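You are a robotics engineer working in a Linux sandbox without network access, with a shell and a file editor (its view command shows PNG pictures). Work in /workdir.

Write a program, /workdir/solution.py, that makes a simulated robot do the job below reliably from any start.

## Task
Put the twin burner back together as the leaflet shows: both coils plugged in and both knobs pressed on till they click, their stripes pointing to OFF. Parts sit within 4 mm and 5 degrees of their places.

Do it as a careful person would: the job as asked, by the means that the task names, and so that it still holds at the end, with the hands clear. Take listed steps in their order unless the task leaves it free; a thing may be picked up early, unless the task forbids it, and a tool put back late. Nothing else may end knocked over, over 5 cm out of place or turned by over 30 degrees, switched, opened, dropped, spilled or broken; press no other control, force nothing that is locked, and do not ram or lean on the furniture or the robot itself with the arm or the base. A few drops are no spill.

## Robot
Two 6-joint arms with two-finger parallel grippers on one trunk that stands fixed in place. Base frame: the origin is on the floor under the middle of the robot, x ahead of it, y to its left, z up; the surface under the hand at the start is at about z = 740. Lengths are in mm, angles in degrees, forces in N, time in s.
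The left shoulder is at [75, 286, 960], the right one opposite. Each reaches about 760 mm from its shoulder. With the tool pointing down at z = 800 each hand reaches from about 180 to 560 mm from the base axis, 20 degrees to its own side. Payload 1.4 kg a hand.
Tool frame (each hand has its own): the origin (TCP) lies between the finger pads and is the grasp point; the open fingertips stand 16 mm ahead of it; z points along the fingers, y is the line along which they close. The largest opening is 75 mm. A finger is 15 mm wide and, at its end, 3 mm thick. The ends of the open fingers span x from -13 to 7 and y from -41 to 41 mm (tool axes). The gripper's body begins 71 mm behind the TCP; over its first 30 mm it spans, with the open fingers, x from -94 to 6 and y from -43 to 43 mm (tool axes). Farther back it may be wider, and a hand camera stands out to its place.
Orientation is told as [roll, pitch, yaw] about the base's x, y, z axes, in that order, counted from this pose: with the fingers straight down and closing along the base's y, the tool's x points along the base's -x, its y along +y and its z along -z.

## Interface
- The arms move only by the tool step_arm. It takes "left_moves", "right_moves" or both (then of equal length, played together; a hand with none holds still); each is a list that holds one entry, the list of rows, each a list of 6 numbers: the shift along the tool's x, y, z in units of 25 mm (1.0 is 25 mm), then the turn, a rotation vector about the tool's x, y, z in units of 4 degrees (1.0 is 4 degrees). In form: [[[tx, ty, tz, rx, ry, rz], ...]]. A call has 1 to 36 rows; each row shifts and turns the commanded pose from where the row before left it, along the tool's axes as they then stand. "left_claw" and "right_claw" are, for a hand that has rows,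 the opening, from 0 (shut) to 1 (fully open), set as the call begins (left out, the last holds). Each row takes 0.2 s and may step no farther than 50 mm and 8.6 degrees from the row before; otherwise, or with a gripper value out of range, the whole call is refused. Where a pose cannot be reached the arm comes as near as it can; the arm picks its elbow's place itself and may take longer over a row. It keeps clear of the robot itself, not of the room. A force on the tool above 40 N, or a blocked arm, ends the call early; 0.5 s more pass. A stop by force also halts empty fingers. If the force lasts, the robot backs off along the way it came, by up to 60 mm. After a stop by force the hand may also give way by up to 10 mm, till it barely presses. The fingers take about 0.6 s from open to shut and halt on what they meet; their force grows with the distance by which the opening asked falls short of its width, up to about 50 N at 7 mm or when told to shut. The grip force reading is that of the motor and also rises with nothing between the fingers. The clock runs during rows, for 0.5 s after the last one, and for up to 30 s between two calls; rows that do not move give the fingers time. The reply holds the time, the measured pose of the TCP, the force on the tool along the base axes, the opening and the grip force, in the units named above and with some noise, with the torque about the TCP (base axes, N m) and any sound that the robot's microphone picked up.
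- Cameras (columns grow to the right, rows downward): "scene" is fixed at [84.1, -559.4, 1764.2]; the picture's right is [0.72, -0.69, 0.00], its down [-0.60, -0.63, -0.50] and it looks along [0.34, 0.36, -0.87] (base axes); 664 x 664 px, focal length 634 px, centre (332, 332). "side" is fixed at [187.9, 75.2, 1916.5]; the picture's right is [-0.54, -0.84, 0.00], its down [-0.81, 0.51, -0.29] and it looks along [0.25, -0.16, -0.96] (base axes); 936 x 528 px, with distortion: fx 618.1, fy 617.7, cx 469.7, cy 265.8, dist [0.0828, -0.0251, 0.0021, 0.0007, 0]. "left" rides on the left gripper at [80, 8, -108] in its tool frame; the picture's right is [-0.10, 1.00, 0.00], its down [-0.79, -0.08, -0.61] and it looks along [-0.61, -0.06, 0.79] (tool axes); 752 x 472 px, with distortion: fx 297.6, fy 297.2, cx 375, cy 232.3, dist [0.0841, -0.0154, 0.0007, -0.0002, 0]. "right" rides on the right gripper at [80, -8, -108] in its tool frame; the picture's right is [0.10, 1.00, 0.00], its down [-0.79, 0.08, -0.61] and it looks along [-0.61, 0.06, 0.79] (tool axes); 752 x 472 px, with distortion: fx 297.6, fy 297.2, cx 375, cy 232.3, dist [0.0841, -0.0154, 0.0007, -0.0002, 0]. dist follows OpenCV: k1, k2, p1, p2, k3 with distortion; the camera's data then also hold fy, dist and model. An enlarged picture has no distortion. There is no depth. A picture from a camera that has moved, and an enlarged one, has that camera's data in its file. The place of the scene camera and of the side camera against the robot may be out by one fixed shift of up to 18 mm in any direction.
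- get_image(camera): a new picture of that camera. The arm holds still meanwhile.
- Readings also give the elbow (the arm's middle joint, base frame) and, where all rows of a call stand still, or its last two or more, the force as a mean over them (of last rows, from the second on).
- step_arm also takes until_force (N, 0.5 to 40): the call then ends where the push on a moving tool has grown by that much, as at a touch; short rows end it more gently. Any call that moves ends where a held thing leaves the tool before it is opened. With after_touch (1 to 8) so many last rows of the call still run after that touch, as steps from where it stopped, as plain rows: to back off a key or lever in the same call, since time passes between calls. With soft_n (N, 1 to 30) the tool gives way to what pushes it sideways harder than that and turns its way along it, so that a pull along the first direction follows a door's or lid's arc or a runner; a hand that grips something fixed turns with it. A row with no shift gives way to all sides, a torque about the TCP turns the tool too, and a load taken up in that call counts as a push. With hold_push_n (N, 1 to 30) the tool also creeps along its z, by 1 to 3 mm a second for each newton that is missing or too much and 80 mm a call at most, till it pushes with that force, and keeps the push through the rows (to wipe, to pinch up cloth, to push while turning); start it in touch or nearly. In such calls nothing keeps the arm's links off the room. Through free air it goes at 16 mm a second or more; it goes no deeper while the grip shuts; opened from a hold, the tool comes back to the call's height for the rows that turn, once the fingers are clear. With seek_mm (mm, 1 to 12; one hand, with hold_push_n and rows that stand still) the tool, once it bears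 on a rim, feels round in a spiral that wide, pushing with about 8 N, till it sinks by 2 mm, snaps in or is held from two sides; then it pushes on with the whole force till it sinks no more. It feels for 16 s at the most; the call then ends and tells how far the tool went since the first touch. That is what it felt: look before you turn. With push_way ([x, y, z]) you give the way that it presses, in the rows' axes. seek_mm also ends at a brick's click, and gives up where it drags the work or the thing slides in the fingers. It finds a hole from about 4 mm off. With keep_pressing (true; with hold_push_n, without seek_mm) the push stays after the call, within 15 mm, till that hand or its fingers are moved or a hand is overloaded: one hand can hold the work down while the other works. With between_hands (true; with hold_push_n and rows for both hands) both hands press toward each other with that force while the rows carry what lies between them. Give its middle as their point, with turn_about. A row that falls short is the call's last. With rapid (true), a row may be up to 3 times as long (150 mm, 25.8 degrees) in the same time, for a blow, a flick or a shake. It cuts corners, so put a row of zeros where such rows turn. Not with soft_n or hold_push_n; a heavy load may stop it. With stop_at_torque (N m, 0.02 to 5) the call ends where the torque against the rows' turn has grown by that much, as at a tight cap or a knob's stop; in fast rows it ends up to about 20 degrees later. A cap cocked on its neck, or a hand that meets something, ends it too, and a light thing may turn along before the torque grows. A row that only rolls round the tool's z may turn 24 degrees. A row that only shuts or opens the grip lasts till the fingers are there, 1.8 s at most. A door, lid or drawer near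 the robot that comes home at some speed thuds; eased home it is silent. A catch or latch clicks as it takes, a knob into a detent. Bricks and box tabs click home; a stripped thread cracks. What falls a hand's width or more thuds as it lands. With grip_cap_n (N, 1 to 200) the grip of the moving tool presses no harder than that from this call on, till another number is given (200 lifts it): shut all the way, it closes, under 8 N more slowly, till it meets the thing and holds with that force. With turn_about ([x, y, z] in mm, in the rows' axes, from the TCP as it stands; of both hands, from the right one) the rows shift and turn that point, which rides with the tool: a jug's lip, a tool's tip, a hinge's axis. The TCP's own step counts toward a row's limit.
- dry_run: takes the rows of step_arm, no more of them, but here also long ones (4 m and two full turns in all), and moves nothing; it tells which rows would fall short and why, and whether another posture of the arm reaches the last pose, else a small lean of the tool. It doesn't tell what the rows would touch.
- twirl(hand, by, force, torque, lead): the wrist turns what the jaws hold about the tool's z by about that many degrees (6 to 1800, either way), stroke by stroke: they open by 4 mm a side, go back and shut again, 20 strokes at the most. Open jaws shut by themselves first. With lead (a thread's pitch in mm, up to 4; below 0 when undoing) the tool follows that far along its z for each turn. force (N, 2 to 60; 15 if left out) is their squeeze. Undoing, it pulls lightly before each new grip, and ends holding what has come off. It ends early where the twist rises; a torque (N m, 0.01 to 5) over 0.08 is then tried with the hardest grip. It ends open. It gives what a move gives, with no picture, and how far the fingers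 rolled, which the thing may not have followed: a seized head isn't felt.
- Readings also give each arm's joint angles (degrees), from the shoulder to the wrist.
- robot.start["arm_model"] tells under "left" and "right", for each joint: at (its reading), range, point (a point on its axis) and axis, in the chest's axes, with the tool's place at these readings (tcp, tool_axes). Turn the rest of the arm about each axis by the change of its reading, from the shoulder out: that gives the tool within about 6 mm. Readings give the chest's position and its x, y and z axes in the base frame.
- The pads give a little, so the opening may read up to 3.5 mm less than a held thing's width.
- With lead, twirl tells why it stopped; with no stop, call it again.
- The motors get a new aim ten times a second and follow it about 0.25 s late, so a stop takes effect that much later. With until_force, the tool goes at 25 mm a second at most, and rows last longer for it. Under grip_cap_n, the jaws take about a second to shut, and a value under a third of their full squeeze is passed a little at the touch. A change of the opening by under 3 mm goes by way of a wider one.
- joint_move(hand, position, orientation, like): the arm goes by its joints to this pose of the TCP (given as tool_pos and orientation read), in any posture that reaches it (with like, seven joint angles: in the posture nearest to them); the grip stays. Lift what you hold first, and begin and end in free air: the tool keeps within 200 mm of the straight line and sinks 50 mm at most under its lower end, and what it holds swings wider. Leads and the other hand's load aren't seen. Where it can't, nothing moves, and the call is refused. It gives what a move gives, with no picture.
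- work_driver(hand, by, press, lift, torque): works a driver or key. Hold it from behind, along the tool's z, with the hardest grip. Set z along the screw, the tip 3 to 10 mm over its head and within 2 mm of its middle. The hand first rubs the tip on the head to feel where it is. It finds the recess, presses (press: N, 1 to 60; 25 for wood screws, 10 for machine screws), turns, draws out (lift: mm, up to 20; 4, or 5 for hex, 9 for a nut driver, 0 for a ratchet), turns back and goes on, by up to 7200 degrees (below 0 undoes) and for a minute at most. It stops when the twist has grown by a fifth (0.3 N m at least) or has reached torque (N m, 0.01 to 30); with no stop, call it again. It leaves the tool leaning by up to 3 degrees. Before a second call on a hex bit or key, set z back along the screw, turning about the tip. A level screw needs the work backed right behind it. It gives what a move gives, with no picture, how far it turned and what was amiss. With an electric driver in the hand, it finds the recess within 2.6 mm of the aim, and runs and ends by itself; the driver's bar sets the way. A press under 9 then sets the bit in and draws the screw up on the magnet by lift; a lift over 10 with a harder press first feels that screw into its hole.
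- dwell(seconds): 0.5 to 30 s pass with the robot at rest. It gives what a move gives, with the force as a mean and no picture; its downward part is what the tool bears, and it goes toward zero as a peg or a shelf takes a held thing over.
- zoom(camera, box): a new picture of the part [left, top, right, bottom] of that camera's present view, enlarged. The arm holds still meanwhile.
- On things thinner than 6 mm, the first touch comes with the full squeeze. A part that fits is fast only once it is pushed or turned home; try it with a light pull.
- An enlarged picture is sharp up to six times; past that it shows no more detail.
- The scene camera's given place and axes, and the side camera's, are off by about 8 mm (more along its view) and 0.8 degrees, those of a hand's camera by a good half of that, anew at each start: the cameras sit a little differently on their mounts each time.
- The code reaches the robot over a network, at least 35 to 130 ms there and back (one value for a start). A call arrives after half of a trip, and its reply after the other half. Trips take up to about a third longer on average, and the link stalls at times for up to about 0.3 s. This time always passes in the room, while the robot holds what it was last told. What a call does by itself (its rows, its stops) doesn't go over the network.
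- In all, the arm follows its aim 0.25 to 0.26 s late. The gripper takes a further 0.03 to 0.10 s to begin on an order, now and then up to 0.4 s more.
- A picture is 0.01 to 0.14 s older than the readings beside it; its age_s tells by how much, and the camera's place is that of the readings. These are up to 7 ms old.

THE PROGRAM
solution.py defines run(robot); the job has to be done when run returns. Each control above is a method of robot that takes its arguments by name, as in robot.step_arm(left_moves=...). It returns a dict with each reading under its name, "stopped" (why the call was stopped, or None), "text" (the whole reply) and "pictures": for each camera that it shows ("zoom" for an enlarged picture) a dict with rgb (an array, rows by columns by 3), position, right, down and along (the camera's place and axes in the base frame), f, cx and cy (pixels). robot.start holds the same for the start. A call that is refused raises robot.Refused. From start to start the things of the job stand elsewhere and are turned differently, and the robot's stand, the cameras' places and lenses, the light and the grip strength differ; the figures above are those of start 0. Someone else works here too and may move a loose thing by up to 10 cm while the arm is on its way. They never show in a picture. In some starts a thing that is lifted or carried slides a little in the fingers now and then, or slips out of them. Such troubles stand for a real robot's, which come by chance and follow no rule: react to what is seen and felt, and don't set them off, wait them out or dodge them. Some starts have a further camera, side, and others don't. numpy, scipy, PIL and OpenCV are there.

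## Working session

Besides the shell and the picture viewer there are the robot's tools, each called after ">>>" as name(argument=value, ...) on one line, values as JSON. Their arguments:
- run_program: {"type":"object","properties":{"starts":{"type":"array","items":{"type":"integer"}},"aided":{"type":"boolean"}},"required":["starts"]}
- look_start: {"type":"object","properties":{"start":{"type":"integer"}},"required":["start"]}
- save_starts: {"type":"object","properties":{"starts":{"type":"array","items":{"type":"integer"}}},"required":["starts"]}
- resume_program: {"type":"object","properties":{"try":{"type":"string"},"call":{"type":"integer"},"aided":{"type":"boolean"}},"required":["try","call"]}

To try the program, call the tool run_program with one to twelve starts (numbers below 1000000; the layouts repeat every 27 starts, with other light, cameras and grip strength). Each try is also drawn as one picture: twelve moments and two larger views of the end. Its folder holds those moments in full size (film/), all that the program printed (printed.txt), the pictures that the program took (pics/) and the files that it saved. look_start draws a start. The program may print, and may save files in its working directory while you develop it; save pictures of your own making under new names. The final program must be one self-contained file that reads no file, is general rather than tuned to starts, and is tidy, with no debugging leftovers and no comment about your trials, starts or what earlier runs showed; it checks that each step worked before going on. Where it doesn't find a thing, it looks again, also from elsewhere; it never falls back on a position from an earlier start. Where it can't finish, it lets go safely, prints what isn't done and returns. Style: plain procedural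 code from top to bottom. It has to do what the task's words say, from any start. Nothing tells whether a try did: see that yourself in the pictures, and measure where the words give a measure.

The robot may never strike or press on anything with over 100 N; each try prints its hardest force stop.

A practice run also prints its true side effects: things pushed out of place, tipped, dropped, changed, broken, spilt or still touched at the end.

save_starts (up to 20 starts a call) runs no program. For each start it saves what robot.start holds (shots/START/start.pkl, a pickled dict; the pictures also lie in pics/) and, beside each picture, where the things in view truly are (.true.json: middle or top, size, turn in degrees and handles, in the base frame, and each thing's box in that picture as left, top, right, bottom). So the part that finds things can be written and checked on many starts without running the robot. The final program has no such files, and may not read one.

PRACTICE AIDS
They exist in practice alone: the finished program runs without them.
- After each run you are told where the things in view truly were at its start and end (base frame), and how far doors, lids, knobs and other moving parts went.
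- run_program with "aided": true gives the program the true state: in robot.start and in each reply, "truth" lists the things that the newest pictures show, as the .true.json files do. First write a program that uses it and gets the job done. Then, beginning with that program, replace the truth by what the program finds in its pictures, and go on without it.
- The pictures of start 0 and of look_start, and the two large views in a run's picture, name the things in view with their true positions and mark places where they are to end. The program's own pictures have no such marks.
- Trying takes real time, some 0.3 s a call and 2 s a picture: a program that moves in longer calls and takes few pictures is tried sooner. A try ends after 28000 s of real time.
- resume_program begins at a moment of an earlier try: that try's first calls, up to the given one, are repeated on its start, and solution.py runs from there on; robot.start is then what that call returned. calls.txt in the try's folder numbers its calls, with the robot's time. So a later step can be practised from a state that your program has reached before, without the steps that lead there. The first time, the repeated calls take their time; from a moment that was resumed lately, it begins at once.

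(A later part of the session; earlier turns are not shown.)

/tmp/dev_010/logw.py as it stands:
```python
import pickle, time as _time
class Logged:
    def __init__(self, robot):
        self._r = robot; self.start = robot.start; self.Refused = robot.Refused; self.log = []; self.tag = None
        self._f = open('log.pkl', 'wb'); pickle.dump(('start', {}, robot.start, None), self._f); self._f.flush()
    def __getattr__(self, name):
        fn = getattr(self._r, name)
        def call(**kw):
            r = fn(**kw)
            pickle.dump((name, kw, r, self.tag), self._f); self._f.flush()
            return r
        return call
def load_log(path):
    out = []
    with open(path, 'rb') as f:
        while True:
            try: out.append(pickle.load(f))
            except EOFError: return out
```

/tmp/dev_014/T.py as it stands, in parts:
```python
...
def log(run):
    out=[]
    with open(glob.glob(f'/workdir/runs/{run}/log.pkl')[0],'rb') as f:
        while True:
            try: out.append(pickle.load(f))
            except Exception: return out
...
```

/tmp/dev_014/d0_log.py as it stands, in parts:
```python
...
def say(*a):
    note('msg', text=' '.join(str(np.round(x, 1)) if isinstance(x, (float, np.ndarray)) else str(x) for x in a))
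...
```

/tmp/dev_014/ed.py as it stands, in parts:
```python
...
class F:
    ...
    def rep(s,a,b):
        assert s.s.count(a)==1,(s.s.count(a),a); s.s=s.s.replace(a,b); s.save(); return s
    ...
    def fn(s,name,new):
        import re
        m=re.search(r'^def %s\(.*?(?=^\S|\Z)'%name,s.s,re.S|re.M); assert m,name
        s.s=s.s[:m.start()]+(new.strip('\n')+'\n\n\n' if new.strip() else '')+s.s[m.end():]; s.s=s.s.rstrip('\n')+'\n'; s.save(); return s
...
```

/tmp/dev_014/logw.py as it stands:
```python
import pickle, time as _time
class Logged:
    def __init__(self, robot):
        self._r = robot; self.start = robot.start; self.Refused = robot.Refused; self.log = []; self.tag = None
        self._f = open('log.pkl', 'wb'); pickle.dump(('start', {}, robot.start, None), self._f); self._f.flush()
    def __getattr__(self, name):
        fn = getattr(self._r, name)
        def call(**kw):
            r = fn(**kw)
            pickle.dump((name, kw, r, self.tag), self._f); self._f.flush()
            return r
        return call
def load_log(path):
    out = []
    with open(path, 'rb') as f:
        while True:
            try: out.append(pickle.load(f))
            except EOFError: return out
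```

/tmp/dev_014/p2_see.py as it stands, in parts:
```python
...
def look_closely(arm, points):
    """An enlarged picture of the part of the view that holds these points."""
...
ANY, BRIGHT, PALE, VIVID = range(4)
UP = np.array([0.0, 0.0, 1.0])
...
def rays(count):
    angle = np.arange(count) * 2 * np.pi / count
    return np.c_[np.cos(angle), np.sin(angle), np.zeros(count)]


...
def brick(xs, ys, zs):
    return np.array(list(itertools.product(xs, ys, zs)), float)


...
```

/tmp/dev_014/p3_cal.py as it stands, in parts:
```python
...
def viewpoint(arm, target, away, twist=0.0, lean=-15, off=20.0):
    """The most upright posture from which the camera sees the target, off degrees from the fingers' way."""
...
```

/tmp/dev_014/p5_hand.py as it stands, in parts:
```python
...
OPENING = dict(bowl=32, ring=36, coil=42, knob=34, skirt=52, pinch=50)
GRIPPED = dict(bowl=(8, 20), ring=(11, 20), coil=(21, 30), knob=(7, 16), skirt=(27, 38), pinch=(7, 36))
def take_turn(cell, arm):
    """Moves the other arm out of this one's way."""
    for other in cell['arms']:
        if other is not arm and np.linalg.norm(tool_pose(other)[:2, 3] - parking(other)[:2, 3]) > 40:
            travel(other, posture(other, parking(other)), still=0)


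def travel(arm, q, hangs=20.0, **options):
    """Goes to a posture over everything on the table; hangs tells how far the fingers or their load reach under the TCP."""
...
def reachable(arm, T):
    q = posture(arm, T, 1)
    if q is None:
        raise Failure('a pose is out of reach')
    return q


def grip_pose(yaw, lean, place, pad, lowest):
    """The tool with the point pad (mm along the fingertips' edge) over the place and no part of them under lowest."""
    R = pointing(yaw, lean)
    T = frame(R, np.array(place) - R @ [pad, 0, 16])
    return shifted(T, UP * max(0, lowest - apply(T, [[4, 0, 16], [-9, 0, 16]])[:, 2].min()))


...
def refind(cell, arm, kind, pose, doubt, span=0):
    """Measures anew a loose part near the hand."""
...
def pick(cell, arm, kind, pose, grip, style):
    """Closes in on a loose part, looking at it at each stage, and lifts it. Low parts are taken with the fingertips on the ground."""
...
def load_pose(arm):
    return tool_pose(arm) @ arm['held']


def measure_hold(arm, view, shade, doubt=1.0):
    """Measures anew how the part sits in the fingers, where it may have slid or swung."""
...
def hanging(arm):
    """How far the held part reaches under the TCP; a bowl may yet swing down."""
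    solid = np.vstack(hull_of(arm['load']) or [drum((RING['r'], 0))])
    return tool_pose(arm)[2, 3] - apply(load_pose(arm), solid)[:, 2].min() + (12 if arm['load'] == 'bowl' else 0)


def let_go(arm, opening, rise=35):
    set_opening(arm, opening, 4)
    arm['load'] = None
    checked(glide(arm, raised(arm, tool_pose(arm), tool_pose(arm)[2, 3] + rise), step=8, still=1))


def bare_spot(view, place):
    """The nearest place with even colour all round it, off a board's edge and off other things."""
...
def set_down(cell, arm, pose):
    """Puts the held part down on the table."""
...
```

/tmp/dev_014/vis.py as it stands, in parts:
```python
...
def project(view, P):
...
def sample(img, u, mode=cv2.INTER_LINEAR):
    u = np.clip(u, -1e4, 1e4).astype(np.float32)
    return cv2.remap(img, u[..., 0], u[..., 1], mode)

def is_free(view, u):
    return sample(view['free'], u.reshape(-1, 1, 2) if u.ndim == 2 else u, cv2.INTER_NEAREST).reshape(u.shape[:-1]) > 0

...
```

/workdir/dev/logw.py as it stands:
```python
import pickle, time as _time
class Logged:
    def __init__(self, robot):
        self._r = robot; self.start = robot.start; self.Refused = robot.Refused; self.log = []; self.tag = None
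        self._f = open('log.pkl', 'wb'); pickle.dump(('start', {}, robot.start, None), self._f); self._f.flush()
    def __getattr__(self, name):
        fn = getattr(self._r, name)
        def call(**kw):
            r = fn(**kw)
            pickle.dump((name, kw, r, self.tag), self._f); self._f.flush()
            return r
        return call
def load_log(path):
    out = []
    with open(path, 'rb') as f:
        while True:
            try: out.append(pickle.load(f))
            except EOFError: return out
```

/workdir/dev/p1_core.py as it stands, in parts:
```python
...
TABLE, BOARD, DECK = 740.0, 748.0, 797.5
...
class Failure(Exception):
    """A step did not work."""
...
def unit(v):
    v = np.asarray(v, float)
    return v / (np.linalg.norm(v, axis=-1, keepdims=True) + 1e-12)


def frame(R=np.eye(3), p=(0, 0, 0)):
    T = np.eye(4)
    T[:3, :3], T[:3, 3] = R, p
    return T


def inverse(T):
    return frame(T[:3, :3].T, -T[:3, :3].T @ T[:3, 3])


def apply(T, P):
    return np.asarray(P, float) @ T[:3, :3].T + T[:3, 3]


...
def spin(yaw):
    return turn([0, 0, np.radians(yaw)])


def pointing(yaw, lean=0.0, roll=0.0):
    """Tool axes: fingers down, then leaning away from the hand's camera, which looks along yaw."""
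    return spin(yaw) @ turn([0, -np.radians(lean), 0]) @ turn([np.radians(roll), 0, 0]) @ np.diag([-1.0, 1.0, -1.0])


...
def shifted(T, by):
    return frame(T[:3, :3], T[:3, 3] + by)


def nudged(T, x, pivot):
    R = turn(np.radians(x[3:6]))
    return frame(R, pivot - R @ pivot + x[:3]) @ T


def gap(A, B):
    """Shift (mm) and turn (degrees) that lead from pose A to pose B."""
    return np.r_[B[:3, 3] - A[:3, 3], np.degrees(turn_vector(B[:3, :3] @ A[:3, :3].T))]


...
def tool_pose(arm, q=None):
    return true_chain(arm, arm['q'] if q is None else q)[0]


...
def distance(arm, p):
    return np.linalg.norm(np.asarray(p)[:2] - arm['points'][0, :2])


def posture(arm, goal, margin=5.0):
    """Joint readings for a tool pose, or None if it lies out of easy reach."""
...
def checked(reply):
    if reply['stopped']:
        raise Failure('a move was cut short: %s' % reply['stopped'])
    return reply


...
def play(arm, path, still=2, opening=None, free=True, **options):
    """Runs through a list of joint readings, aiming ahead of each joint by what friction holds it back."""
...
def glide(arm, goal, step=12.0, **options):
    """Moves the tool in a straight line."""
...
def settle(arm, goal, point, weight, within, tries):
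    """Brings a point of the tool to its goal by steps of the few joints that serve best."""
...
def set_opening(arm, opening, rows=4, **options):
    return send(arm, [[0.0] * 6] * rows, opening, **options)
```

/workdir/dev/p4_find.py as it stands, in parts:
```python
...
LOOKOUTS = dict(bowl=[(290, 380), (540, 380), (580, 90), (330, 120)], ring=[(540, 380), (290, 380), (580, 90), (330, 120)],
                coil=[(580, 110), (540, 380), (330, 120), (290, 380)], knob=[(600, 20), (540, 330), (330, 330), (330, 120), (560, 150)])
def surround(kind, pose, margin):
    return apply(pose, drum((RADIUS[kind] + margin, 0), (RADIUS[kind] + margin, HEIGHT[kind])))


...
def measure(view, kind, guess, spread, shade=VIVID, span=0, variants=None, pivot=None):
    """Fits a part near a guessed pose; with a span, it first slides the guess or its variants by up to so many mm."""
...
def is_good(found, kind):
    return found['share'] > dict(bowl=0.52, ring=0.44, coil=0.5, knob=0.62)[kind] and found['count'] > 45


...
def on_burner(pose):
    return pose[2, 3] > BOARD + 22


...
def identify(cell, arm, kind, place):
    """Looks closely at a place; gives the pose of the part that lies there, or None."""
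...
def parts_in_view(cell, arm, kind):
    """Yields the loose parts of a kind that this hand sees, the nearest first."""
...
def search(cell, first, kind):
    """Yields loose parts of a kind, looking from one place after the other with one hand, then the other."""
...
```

View /tmp/v.png

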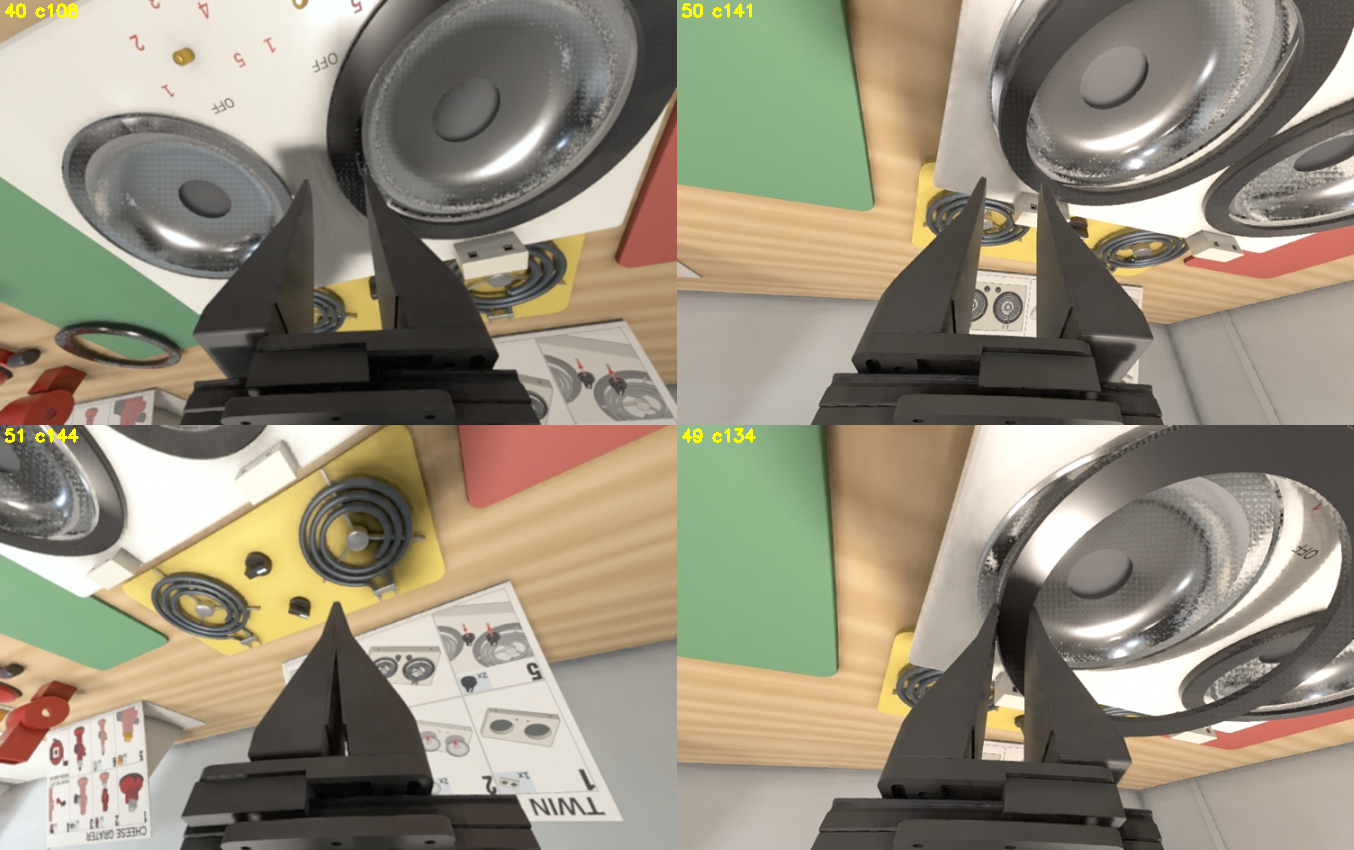

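```bash
cd /workdir; cat > /tmp/reach.py <<'E'
import sys; sys.path.insert(0,'/workdir/dev')
from T import *
L=log('014_start9'); cell=[d for t,d in L if t=='state' and d['name']=='cal'][0]['cell']
arm=cell['arms'][0]; arm['offset']*=0; print('sag',np.degrees(arm['sag']), 'range',np.degrees(arm['range']).round(0).tolist())
def far(R,corner,z,elbow):
    lo,hi=500,800
    for _ in range(11):
        m=(lo+hi)/2; T=frame(R,np.r_[arm['points'][0,:2]+[m,0],z]-R@corner); 
        q=posture(arm,T,-4.9)
        if q is not None and np.degrees(q[2])>=elbow: lo=m
        else: hi=m
    return lo
print('lowest corner reach; elbow 22 26 30 35 42; camera clearance')
for z in (1,11):
  for lean in (44,48,50,52,54,56,58,60):
    R=pointing(0,lean); T=frame(R,np.array([0,0,z])-R@[4,0,16]); c=apply(T,brick((73,99),(-22,22),(-104,-131)))[:,2].min()
    print(z,lean,[round(far(R,[4,0,16],BOARD+z,e)) for e in (22,26,30,35,42)],round(c,1))
for roll in (20,30,45,60,90):
  for lean in (55,60,65,70):
    R=pointing(0,lean)@spin(roll); T=frame(R,np.array([0,0,5])-R@[4,0,16]); c=apply(T,brick((73,99),(-14,30),(-104,-131)))[:,2].min(); b=apply(T,brick((8,-90),(-50,50),(-58,-100)))[:,2].min()
    print('roll',roll,lean,[round(far(R,[4,0,16],BOARD+5,e)) for e in (26,35,42)],round(c,1),round(b,1))
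E
dev/py /tmp/reach.py; cat dev/feas.py | head -40
```

```text
sag [0.   0.07 0.22 1.34 0.   0.  ] range [[-148.0, 173.0], [-88.0, 118.0], [18.0, 175.0], [-88.0, 88.0], [2.0, 178.0], [-118.0, 118.0]]
lowest corner reach; elbow 22 26 30 35 42; camera clearance
1 44 [678, 676, 674, 670, 663] 21.3
1 48 [693, 691, 689, 685, 678] 10.7
1 50 [700, 698, 696, 692, 685] 5.4
1 52 [707, 705, 702, 698, 691] 0.0
1 54 [713, 711, 709, 705, 698] -5.3
1 56 [719, 718, 715, 711, 704] -10.7
1 58 [725, 723, 721, 717, 710] -16.0
1 60 [731, 729, 726, 723, 715] -21.3
11 44 [678, 676, 673, 669, 662] 31.3
11 48 [693, 691, 689, 685, 678] 20.7
11 50 [700, 698, 696, 692, 685] 15.4
11 52 [707, 705, 703, 699, 692] 10.0
11 54 [713, 712, 709, 705, 698] 4.7
11 56 [720, 718, 715, 712, 704] -0.7
11 58 [726, 724, 721, 718, 710] -6.0
11 60 [731, 730, 727, 723, 716] -11.3
roll 20 55 [716, 710, 702] -3.2 30.4
roll 20 60 [730, 724, 717] -16.5 23.9
roll 20 65 [742, 736, 729] -29.5 17.4
roll 20 70 [752, 746, 738] -42.3 10.7
roll 30 55 [718, 711, 704] 0.7 24.1
roll 30 60 [731, 725, 718] -12.3 17.3
roll 30 65 [743, 737, 730] -25.2 10.5
roll 30 70 [752, 746, 739] -37.8 3.6
roll 45 55 [721, 715, 708] 10.7 16.2
roll 45 60 [734, 728, 721] -1.7 8.9
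roll 45 65 [745, 739, 731] -14.1 1.7
roll 45 70 [753, 747, 740] -26.4 -5.6
roll 60 55 [726, 719, 712] 25.0 10.3
roll 60 60 [738, 731, 724] 13.4 2.8
roll 60 65 [747, 741, 734] 1.7 -4.8
roll 60 70 [755, 748, 741] -10.0 -12.3
roll 90 55 [737, 731, 724] 62.4 6.5
roll 90 60 [747, 740, 733] 52.9 -1.3
roll 90 65 [753, 747, 740] 43.0 -9.0
roll 90 70 [757, 751, 744] 32.9 -16.7
from T import *
class R: pass
def lean_of(T): return np.degrees(np.arccos(-T[2,2]))
for s in range(20):
    r=R(); r.start=pickle.load(open(f'/workdir/shots/{s}/start.pkl','rb')); tr={}
    for f in glob.glob(f'/workdir/shots/{s}/pics/*.true.json'):
        j=json.load(open(f))
        for t in (j if isinstance(j,list) else j['things']): tr[t['name'],tuple(t['centre'])]=t
    tr=list(tr.values()); b=[t for t in tr if t['name']=='twin burner base'][0]
    arms=make_arms(r); t0=time.time()
    cell=dict(arms=arms,done={('bowl',k):frame(p=[0,100.8*k,-19.5]) for k in (1,-1)},clutter=[],base=frame(spin(b['yaw']+90),[b['centre'][0]+1,b['centre'][1],DECK]),vacant=[np.r_[P[:2,3],BOARD]+45*AHEAD for P in true_poses(tr,'bowl')]+[np.r_[P[:2,3],BOARD]-45*AHEAD for P in true_poses(tr,'ring')])
    out='%2d %s'%(s,b['centre'][:2])
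    for kind in sys.argv[1:]:
        for P in true_poses(tr,kind):
            side=1 if P[1,3]>b['centre'][1] else -1; txt=' | %s(%d,%d)'%(kind[0],*P[:2,3])
            c=choose_grip(cell,kind,P,kind,seats_for(cell,kind,side),40 if kind=='knob' else np.inf)
            if not c and kind=='knob': c=choose_grip(cell,kind,P,'skirt',rests_for(cell)); txt+=' sk'
            if c:
                arm,g,seat=c; txt+=' %s tw%.0f l%.0f e%.0f/%.0f'%(arm['hand'][0],wrap(yaw_of(P@g)-180-bearing(arm,P[:3,3])),lean_of(g),np.degrees(posture(arm,P@g)[2]),np.degrees(posture(arm,seat@g)[2]))
                if 'sk' in txt: txt+=' r%.0f'%wrap(yaw_of(seat)-bearing(arm,seat[:3,3]))
            else: txt+=' NONE r%.0f'%min(distance(a,P[:3,3]) for a in arms)
            out+=txt
    print(out,'%.1fs'%(time.time()-t0))
```

```bash
cd /workdir; dev/py dev/feas.py coil knob
```

```text
 0 [357.0, -40.0] | c(580,87) l tw22 l19 e41/110 | c(580,-167) r tw-14 l16 e52/120 | k(556,-43) sk r tw0 l22 e54/133 r0 | k(645,-40) sk r tw15 l44 e57/111 r0 8.8s
 1 [364.0, -96.0] | c(630,37) l tw-25 l40 e52/127 | c(630,-217) r tw12 l25 e53/137 | k(490,-432) r tw49 l0 e67/120 | k(728,-72) sk NONE r706 2.3s
 2 [357.0, 10.0] | c(580,137) l tw17 l19 e55/119 | c(580,-117) r tw-19 l19 e50/116 | k(565,29) sk l tw15 l22 e41/132 r40 | k(671,34) sk l tw0 l48 e52/141 r40 11.2s
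 3 [357.0, 60.0] | c(580,187) l tw12 l16 e55/123 | c(580,-67) r tw26 l25 e53/117 | k(545,74) l tw115 l0 e41/116 | k(598,45) sk l tw0 l28 e46/115 r-20 6.7s
 4 [357.0, 60.0] | c(580,187) l tw12 l16 e55/123 | c(580,-67) r tw26 l25 e53/117 | k(538,58) sk l tw-0 l18 e57/120 r0 | k(671,-205) sk r tw-0 l36 e54/121 r0 8.8s
 5 [357.0, 60.0] | c(580,187) l tw12 l16 e55/123 | c(580,-67) r tw26 l25 e53/117 | k(560,69) sk l tw-15 l22 e57/123 r-60 | k(667,74) sk l tw15 l44 e52/120 r20 15.5s
 6 [307.0, -40.0] | c(530,87) l tw24 l16 e63/117 | c(530,-167) r tw-16 l16 e77/131 | k(491,-52) r tw56 l5 e50/125 | k(546,-47) sk r tw30 l22 e56/96 r40 13.4s
 7 [357.0, -90.0] | c(580,37) l tw-23 l28 e53/116 | c(580,-217) r tw-9 l16 e59/126 | k(528,-76) r tw30 l10 e43/118 | k(593,-104) sk r tw-15 l26 e57/131 r0 4.6s
 8 [357.0, -40.0] | c(580,87) l tw22 l19 e41/110 | c(580,-167) r tw-14 l16 e52/120 | k(574,-59) sk r tw0 l22 e47/127 r0 | k(677,-30) sk r tw-0 l50 e52/69 r80 11.3s
 9 [357.0, 10.0] | c(580,137) l tw17 l19 e55/119 | c(580,-117) r tw-19 l19 e50/116 | k(603,22) sk l tw-30 l38 e53/122 r0 | k(688,7) sk l tw0 l50 e35/130 r0 7.6s
10 [357.0, 60.0] | c(580,187) l tw12 l16 e55/123 | c(580,-67) r tw26 l25 e53/117 | k(602,76) sk l tw15 l30 e56/108 r0 | k(620,-234) sk r tw-15 l24 e55/134 r0 9.1s
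11 [307.0, 60.0] | c(530,187) l tw14 l16 e79/133 | c(530,-67) r tw-26 l16 e58/113 | k(603,-223) sk r tw0 l20 e55/111 r0 | k(595,60) sk l tw0 l28 e53/107 r0 6.7s
12 [357.0, 60.0] | c(580,187) l tw12 l16 e55/123 | c(580,-67) r tw26 l25 e53/117 | k(560,66) sk l tw30 l22 e53/81 r0 | k(667,46) sk l tw0 l46 e53/117 r-60 13.5s
13 [357.0, -40.0] | c(580,87) l tw22 l19 e41/110 | c(580,-167) r tw-14 l16 e52/120 | k(519,-40) sk r tw-15 l16 e56/125 r0 | k(594,-66) sk r tw-30 l30 e52/112 r0 6.1s
14 [357.0, -40.0] | c(580,87) l tw22 l19 e41/110 | c(580,-167) r tw-14 l16 e52/120 | k(562,-16) sk r tw0 l22 e39/134 r0 | k(678,-50) sk r tw15 l50 e53/135 r20 9.8s
15 [357.0, -40.0] | c(580,87) l tw22 l19 e41/110 | c(580,-167) r tw-14 l16 e52/120 | k(573,-25) sk r tw0 l22 e33/120 r20 | k(672,-30) sk r tw0 l50 e55/117 r0 11.0s
16 [357.0, 60.0] | c(580,187) l tw12 l16 e55/123 | c(580,-67) r tw26 l25 e53/117 | k(668,46) sk l tw-15 l48 e54/59 r0 | k(404,-202) r tw-105 l0 e113/90 4.4s
17 [357.0, -40.0] | c(580,87) l tw22 l19 e41/110 | c(580,-167) r tw-14 l16 e52/120 | k(542,-51) sk r tw30 l18 e49/129 r20 | k(659,-63) sk r tw15 l44 e54/73 r60 18.0s
18 [307.0, -90.0] | c(530,37) l tw29 l19 e56/109 | c(530,-217) r tw-10 l16 e82/137 | k(525,-90) r tw-59 l10 e49/138 | k(589,-109) sk r tw15 l24 e55/110 r60 11.4s
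19 [357.0, -40.0] | c(580,87) l tw22 l19 e41/110 | c(580,-167) r tw-14 l16 e52/120 | k(586,-62) sk r tw15 l22 e37/116 r20 | k(409,196) l tw89 l0 e108/95 5.7s
```

```bash
cd /workdir; dev/py dev/tl.py 014_start5 240 400 | grep -E "MSG|track_base" | cut -c1-150 | grep -v "MSG push " | head -70
```

```text
240     fit track_base 0.97 151 [362.5  47.  797.4] yaw -2.5 tilt 0.5 d [-2.1  0.3  0.2 -0.1  0.1 -0.2]
240 MSG inspect coil 0.8 [-1.2  0.1  1.1  0.5  0.6 -0.1]
254 MSG pick off coil [-0.4 -0.6  1.9 -0.2  0.1  0. ] q [25.6 67.4 48.7 41.1 98.7 20.6]
257 MSG hold coil 0.7 [ 1.4 -1.2 -0.5  0.3  0.2  0. ] w 25.0
260 MSG hold coil 0.9 [ 0.5  0.  -0.7 -0.1  0.2 -0.1] w 25.0
260     fit track_base 0.69 79 [363.   46.9 798.6] yaw -2.9 tilt 0.5 d [ 0.5 -0.   1.2 -0.1 -0.1 -0.4]
262 MSG hold coil 0.9 [ 0.1 -0.  -0.2  0.   0.1 -0.1] w 25.0
262     fit track_base 0.65 78 [363.5  44.1 797.6] yaw -3.2 tilt 0.3 d [ 0.5 -2.8 -1.  -0.2  0.  -0.2]
268 MSG hold coil 0.8 [-0.   0.  -0.1 -0.  -0.   0.1] w 25.0
268     fit track_base 0.72 130 [362.5  42.6 799. ] yaw -3.0 tilt 0.3 d [-1.  -1.5  1.4 -0.4 -0.   0.2]
268 MSG off [-17.9   0.2   4.3   0.1   0.    0.3] miss [-0.3 -0.6  2.5 -0.  -0.  -0.1]
273 MSG hold coil 0.8 [ 0.4 -0.2 -0.4  0.1  0.1 -0. ] w 25.0
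273     fit track_base 0.78 143 [362.   43.5 799.1] yaw -3.0 tilt 0.1 d [-0.5  0.9  0.1  0.2  0.1 -0. ]
273 MSG off [-16.3   0.3   2.9   0.4  -0.1  -0.5] miss [-0.2  0.8 -0.4 -0.2  0.1  0.2]
281 MSG hold coil 0.8 [ 0.1 -0.  -0.2 -0.2 -0.1 -0. ] w 25.0
281     fit track_base 0.75 135 [361.   43.4 798.5] yaw -3.0 tilt 0.1 d [-1.  -0.2 -0.7 -0.   0.2  0.1]
281 MSG off [-14.3   2.8   2.4   1.    0.   -0.4] miss [-0.4 -1.7 -1.8 -0.4  0.   0.2]
288 MSG hold coil 0.8 [ 0.2  0.1 -0.2 -0.1 -0.  -0. ] w 25.0
288     fit track_base 0.79 140 [360.5  43.6 798.3] yaw -2.8 tilt 0.2 d [-0.5  0.3 -0.2 -0.1  0.1  0.2]
288 MSG off [-14.3   2.7   2.3   1.   -0.   -0.3] miss [-0.4 -1.9 -1.8 -0.4  0.   0.2]
295 MSG hold coil 0.8 [ 0.1 -0.1 -0.4 -0.  -0.1  0. ] w 25.0
295     fit track_base 0.76 132 [360.2  43.7 798.2] yaw -2.7 tilt 0.3 d [-0.3  0.  -0.1 -0.1  0.   0.1]
295 MSG off [-14.2   2.4   2.2   0.8  -0.1   0.1] miss [-0.4 -2.5 -1.9 -0.3  0.1 -0. ]
300 MSG pushed coil [-11.1  -0.2   1.7   0.1   0.7   0.3] False 6
311 MSG hold coil 0.8 [-0.1  0.1 -0.6 -0.2 -0.3  0.3] w 25.0
311     fit track_base 0.37 60 [361.   44.7 798.5] yaw -2.4 tilt 0.3 d [ 0.8  1.1  0.4 -0.1 -0.   0.3]
311     fit track_base 0.79 143 [362.2  45.6 801.1] yaw -2.9 tilt 0.2 d [-1.   1.9  2.9  0.  -0.4 -0.1]
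311 MSG off [-20.2  -3.7   4.5  -0.4   0.1   0.1] miss [ 0.4  3.4  2.4  0.1 -0.1 -0.1]
316 MSG hold coil 0.8 [ 0.3 -0.5 -0.6  0.   0.2  0.2] w 25.0
316     fit track_base 0.81 129 [360.6  45.4 800.6] yaw -2.7 tilt 0.1 d [-1.6 -0.2 -0.5  0.2  0.1  0.2]
316 MSG off [-19.8  -1.1   8.1  -0.1   0.4  -0.2] miss [ 0.2  1.5 -0.2  0.  -0.4  0.1]
319 MSG hold coil 0.8 [ 0.  -0.  -0.3 -0.3 -0.3 -0. ] w 25.0
319     fit track_base 0.77 127 [361.9  43.3 798.9] yaw -2.9 tilt 0.2 d [ 1.2 -2.1 -1.6 -0.2 -0.  -0.2]
319 MSG off [-16.5   1.2   2.9   0.2  -0.5   0.5] miss [-0.2 -2.1 -1.2 -0.1  0.4 -0.2]
323 MSG hold coil 0.8 [-0.1 -0.3 -0.4 -0.   0.  -0.1] w 25.0
323     fit track_base 0.72 132 [361.7  43.  798.7] yaw -3.0 tilt 0.2 d [-0.1 -0.3 -0.3  0.   0.1 -0.1]
323 MSG off [-16.8   1.5   2.9   0.3  -0.4  -0.1] miss [-0.1 -1.3 -1.  -0.1  0.3  0. ]
331 MSG hold coil 0.8 [ 0.4 -0.2 -0.1  0.  -0.   0.1] w 25.0
331     fit track_base 0.75 135 [362.1  42.5 798.4] yaw -3.0 tilt 0.2 d [ 0.4 -0.5 -0.3 -0.1  0.   0. ]
331 MSG off [-15.8   2.1   2.8   0.2  -0.2  -0.7] miss [ 0.1 -0.8 -2.6 -0.1  0.2  0.4]
338 MSG hold coil 0.8 [ 0.1  0.  -0.3 -0.  -0.   0. ] w 25.0
338     fit track_base 0.76 131 [361.9  42.5 798.3] yaw -2.9 tilt 0.2 d [-0.2  0.  -0.1  0.  -0.1  0.1]
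338 MSG off [-15.1   2.2   3.    0.2  -0.2  -0.7] miss [-0.1 -0.9 -2.8 -0.1  0.2  0.3]
345 MSG hold coil 0.8 [ 0.2 -0.2 -0.2 -0.   0.1  0.1] w 25.0
345     fit track_base 0.74 132 [361.7  42.4 798.1] yaw -2.9 tilt 0.3 d [-0.1 -0.1 -0.2 -0.   0.   0. ]
345 MSG off [-14.8   2.3   2.9   0.2  -0.2  -0.7] miss [-0.2 -1.  -2.7 -0.1  0.2  0.3]
350 MSG pushed coil [-12.    1.2   1.5   0.3   0.9   0.1] False 6
357 MSG hold coil 0.8 [ 0.1 -0.2 -0.7  0.   1.   0.4] w 25.0
357     fit track_base 0.77 139 [360.9  44.8 800.4] yaw -2.5 tilt 0.3 d [-0.8  2.4  2.4  0.1 -0.2  0.4]
357 MSG off [-17.6  -1.7   4.3  -0.5   0.8  -0.5] miss [-0.4  3.8  4.3  0.2 -0.7  0.2]
361 MSG hold coil 0.8 [ 0.1  0.   0.3 -0.2  0.1  0.2] w 25.0
361     fit track_base 0.77 133 [361.9  45.2 801.1] yaw -2.7 tilt 0.4 d [ 0.9  0.4  0.7  0.  -0.1 -0.1]
361 MSG off [-20.8   0.6   6.   -0.4   0.7   0.6] miss [ 0.5 -0.8  2.7  0.2 -0.6 -0.3]
366 MSG hold coil 0.8 [ 0.  -0.3 -0.4 -0.1 -0.1  0. ] w 25.0
366     fit track_base 0.75 115 [363.   42.8 800.5] yaw -3.0 tilt 0.4 d [ 1.1 -2.4 -0.6 -0.  -0.  -0.3]
366 MSG off [-16.4   1.8   3.1  -0.3  -0.6   1.1] miss [-0.2 -2.7 -1.1  0.1  0.5 -0.5]
372 MSG hold coil 0.8 [ 0.3 -0.  -0.5  0.2  0.2  0.2] w 25.0
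372     fit track_base 0.76 135 [361.9  43.6 800.4] yaw -3.0 tilt 0.2 d [-1.1  0.8 -0.1  0.2  0.2  0. ]
372 MSG off [-18.2  -0.6   3.8  -0.6  -0.1   0.2] miss [ 0.4  1.2 -0.8  0.2  0.1 -0.1]
375 MSG hold coil 0.8 [-0.2 -0.1 -0.3 -0.2  0.   0.3] w 25.0
375     fit track_base 0.76 135 [362.7  43.5 799.3] yaw -3.0 tilt 0.1 d [ 0.8 -0.2 -1.1 -0.1  0.  -0.1]
375 MSG off [-17.2   1.4   2.6   0.5  -0.1   0. ] miss [ 0.5 -0.3 -1.6 -0.2  0.1 -0. ]
382 MSG hold coil 0.8 [ 0.2 -0.2  0.  -0.1  0.2  0. ] w 25.0
382     fit track_base 0.75 132 [363.2  42.5 798.8] yaw -3.1 tilt 0.3 d [ 0.4 -0.9 -0.5 -0.2 -0.1 -0.1]
382 MSG off [-15.3   2.9   2.4   0.6  -0.   -0. ] miss [-0.1 -1.6 -1.4 -0.3  0.1  0. ]
389 MSG hold coil 0.8 [ 0.1 -0.1 -0.2 -0.  -0.   0.1] w 25.0
389     fit track_base 0.79 140 [361.9  42.6 798.3] yaw -3.1 tilt 0.2 d [-1.3  0.  -0.4 -0.   0.1  0.1]
389 MSG off [-15.1   3.3   2.5   0.8   0.1  -0.7] miss [-0.1 -0.5 -1.2 -0.3 -0.1  0.4]
394 MSG pushed coil [-11.9   1.5   1.5   0.5   0.9   0.1] False 6
```

```bash
cd /workdir/dev; cp -r /workdir/dev /tmp/dev_015; cat ed.py; cat > /tmp/edit1.py <<'E'
import sys; sys.path.insert(0,'/workdir/dev')
from ed import F
F('p1').rep('def settle(arm, goal, point, weight, within, tries):','def settle(arm, goal, point, weight, within, tries, free=True):')
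F('p1').rep("checked(play(arm, [arm['q'] + best]))","checked(play(arm, [arm['q'] + best], free=free))")

F('p4').fn('search','''def search(cell, first, kind):
    """Yields loose parts of a kind: where one was seen last, then from one lookout after the other with either hand."""
    recent, cell['last seen'] = cell['last seen'], []
    for arm, place in recent:
        if go_and_view(cell, arm, place, 260):
            yield from filter(lambda pose: pose is not None, [identify(cell, arm, kind, place)])
            yield from parts_in_view(cell, arm, kind)
    for x, y in LOOKOUTS[kind]:
        for arm in sorted(cell['arms'], key=lambda arm: arm is not first):
            if go_and_view(cell, arm, [x, y * arm['side'] + 0.7 * cell['base'][1, 3], BOARD], 350):
                yield from parts_in_view(cell, arm, kind)
''')

p=F('p5')
p.rep("knob=34, skirt","knob=24, skirt")
p.fn('raised','''def go_and_view(cell, arm, place, away, **options):
    """Takes a hand, with its fingers shut, to where its camera sees a place. Tells whether it has such a posture."""
    q = viewpoint(arm, place, away, **options)
    if q is not None:
        take_turn(cell, arm)
        travel(arm, q, opening=0, still=3)
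    return q is not None


def drawn_in(arm, T, by):
    return shifted(T, -by * unit(np.r_[T[:2, 3] - arm['points'][0, :2], 0]))


def within_reach(arm, T, elbow):
    """The pose, drawn in as far as it takes to keep the elbow bent by so many degrees."""
    for by in (0, 1.5, 3, 4.5, 6, 8, 10, 13, 16, 20, 27, 35, 50):
        q = posture(arm, drawn_in(arm, T, by), 0)
        if q is not None and q[2] > np.radians(elbow):
            return drawn_in(arm, T, by)
    return T


def raised(arm, T, height):
    return within_reach(arm, shifted(T, UP * (height - T[2, 3])), 40)
''')
p.rep('''        for twist, lean, short in itertools.product((0, -10, 10), range(44, 62, 2), (0, 4, 8)):
            place = spin(ahead + twist) @ [-short, 0, 10]
            options.append((lean + 2 * short + 0.1 * abs(twist), grip_pose(ahead + twist, lean, place, -2.5, 11)))''',
'''        for twist, lean in itertools.product((0, -10, 10), range(44, 62, 2)):
            options.append((lean + 0.1 * abs(twist), grip_pose(ahead + twist, lean, [0, 0, 10], -2.5, 11)))''')
p.fn('pick','''def pick(cell, arm, kind, pose, grip, style):
    """Closes in on a loose part, looking at it at each stage, and lifts it. Low parts are taken with the fingertips on the ground."""
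    cell['last seen'] = [(arm, pose[:3, 3])]
    take_turn(cell, arm)
    travel(arm, reachable(arm, raised(arm, pose @ grip, (pose @ grip)[2, 3] + 45)), opening=OPENING[style])
    pose = refind(cell, arm, kind, pose, 1, 14)
    above = lambda height: within_reach(arm, shifted(pose @ grip, height * UP), 29)
    checked(glide(arm, above(16 if style == 'knob' else 14), step=8))
    pose = refind(cell, arm, kind, pose, 0.3)
    settle(arm, above(14 if style == 'knob' else 9), TIPS, (0.7, 0.7, 0.3, 0.3, 0.3, 0.3), 1.8, 2)
    if style in ('bowl', 'knob', 'pinch') or on_burner(pose):
        checked(glide(arm, above(0), step=4, free=style == 'bowl'))
        settle(arm, above(0), TIPS, (0.5, 0.5, 1, 0.3, 0.3, 0.3), 1.1, 3, free=style == 'bowl')
    else:
        for deeper in (2.5, 4):
            checked(glide(arm, above(-deeper), step=4, free=False))
            if gap(pose @ grip, tool_pose(arm))[2] < 0.5:
                break
    pose = refind(cell, arm, kind, pose, 0.2)
    say('pick off', style, gap(pose @ grip, tool_pose(arm)), 'q', np.degrees(arm['q']))
    held = inverse(tool_pose(arm)) @ pose
    by_tips = style == 'pinch' or (style == 'skirt' and distance(arm, pose[:3, 3]) > distance(arm, apply(tool_pose(arm), [4, 0, 16])) + 3)
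    set_opening(arm, 0, 9 if by_tips else 5, grip_cap_n=7 if by_tips else 200)
    if not GRIPPED[style][0] < arm['width'] < GRIPPED[style][1] + 6:
        raise Failure('the fingers missed the %s' % kind)
    arm.update(load=kind, held=held, origin=pose)
    checked(glide(arm, raised(arm, tool_pose(arm), tool_pose(arm)[2, 3] + (35 if kind == 'bowl' else 18)), step=5))
    measure_hold(arm, look_closely(arm, surround(kind, load_pose(arm), 8)), ANY if on_burner(pose) else VIVID, 2.5)
''')
p.rep("CLEAR = DECK + 36      # whatever travels keeps above this height\n","CLEAR = DECK + 36      # whatever travels keeps above this height\nTIPS = (-2.5, 0, 13)   # the middle of the fingertips in the tool's frame\n")
p.fn('measure_hold','''def measure_hold(arm, view, shade, doubt=1.0):
    """Measures anew how the part sits in the fingers, where it may have slid or swung. A great change takes a clear sight."""
    kind, held = arm['load'], arm['held']
    if arm['width'] < 4:
        raise Failure('the %s has slipped out of the fingers' % kind)
    spread = np.array([1.5, 1.5, 1.5, 2, 2, 0.01 if kind in ('bowl', 'ring') else 2]) * doubt
    pads = apply(inverse(held), TIPS)
    found = measure(view, kind, view['tool'] @ held, spread, shade, pivot=pads)
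    if found['share'] < 0.72:
        swung = [view['tool'] @ nudged(held, [0, 0, 0, a, b, 0], np.array(TIPS)) for a in range(-30, 31, 5) for b in (-16, -8, 0, 8, 16)]
        other = measure(view, kind, view['tool'] @ held, 2 * spread, shade, 10, swung, pads)
        found = other if other['share'] > found['share'] + 0.06 else found
    change = np.linalg.norm(gap(view['tool'] @ held, found['pose']))
    if is_good(found, kind) and (change < 3 * doubt or found['share'] > (0.55 if shade == VIVID else 0.68)):
        arm['held'] = inverse(view['tool']) @ found['pose']
    say('hold', kind, round(found['share'], 2), round(change, 1), gap(held, arm['held']), 'w', arm['width'])
''')
p.rep("found = other if other['share'] > found['share'] + 0.1 else found","found = other if other['share'] > max(0.62, found['share'] + 0.1) and other['count'] > 50 else found")
p.fn('bare_spot','''def bare_spot(view, place, radius):
    """The nearest place with even colour all round it, off a board's edge and off other things; None if there is none."""
    for offset in sorted(itertools.product(range(-45, 46, 15), range(-45, 46, 15), [0]), key=np.linalg.norm):
        u = project(view, place + offset + np.vstack([r * rays(r // 2 + 6) for r in range(radius, 0, -10)]))
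        free = is_free(view, u)
        if free.mean() > 0.8:
            rgb = sample(view['rgb'], u[free][:, None])[:, 0] + 5
            if np.ptp(rgb / rgb.sum(1, keepdims=True), axis=0).max() < 0.08:
                return place + offset
    return None
''')
p.fn('set_down','''def set_down(cell, arm, pose):
    """Puts the held part down at a pose."""
    goal = pose @ inverse(arm['held'])
    cell['last seen'] = [(arm, pose[:3, 3])]
    travel(arm, reachable(arm, raised(arm, goal, goal[2, 3] + 45)), hangs=hanging(arm))
    checked(glide(arm, within_reach(arm, shifted(goal, 10 * UP), 35), step=8))
    settle(arm, within_reach(arm, shifted(goal, 7 * UP), 35), arm['held'][:3, 3], (0.2, 0.2, 0.5, 0.6, 0.6, 0.1), 1.5, 2)
    checked(glide(arm, within_reach(arm, shifted(goal, 0.5 * UP), 35), step=3, free=False))
    let_go(arm, arm['width'] + 14)
''')
E
./py /tmp/edit1.py; grep -n "last put" p*.py
```

```text
import sys
class F:
    def __init__(s,n):
        import glob; s.p=glob.glob(f'/workdir/dev/{n}*.py')[0]; s.s=open(s.p).read()
    def rep(s,a,b):
        assert s.s.count(a)==1,(s.s.count(a),a); s.s=s.s.replace(a,b); s.save(); return s
    def cut(s,a,b,new=''):
        i=s.s.index(a); j=s.s.index(b,i+1) if b else len(s.s); s.s=s.s[:i]+new+s.s[j:]; s.save(); return s
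    def fn(s,name,new):
        import re
        m=re.search(r'^def %s\(.*?(?=^\S|\Z)'%name,s.s,re.S|re.M); assert m,name
        s.s=s.s[:m.start()]+(new.strip('\n')+'\n\n\n' if new.strip() else '')+s.s[m.end():]; s.s=s.s.rstrip('\n')+'\n'; s.save(); return s
    def save(s): open(s.p,'w').write(s.s)
p6_job.py:170:        cell['last put'] = arm, (cell['base'] @ (seat if pose is None else pose))[:3, 3]
p6_job.py:218:            arm['load'], cell['last put'] = None, (arm, arm['origin'][:3, 3])
```

```bash
cd /workdir/dev; grep -h -o "[^.]*left the[^.]*\." ../runs/014_start3/calls.txt ../runs/014_start3/printed.txt | head -3; ./py - <<'E'
from T import *
import collections
c=collections.Counter()
for r in ['014_start%d'%s for s in (0,1,2,3,5,9)]+['015_start0']:
    for t,d in log(r):
        if t=='call' and d['reply'].get('stopped'):
            s=d['reply']['stopped']; c[s[:60]]+=1
            if 'left' in s and 'tool' in s: print(r,d['call'],s,d['reply'].get('left_width'),d['reply'].get('right_width'),list(d['kw']))
print(c)
E
```

```text
014_start3 125 stopped in row 1 (right hand): the held thing left the tool; the commanded pose is now the measured one 28.2 0.0 ['right_moves']
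015_start0 85 stopped in row 1 (left hand): the held thing left the tool; the commanded pose is now the measured one 0.2 74.7 ['left_moves', 'grip_cap_n', 'left_claw']
Counter({'stopped in row 1 (right hand): the held thing left the tool;': 1, 'stopped in row 4 (right hand): the force on the tool passed ': 1, 'stopped in row 5 (right hand): the force on the tool passed ': 1, 'stopped in row 8 (right hand): the force on the tool passed ': 1, 'stopped in row 6 (right hand): the force on the tool passed ': 1, 'stopped in row 1 (left hand): the held thing left the tool; ': 1})
```

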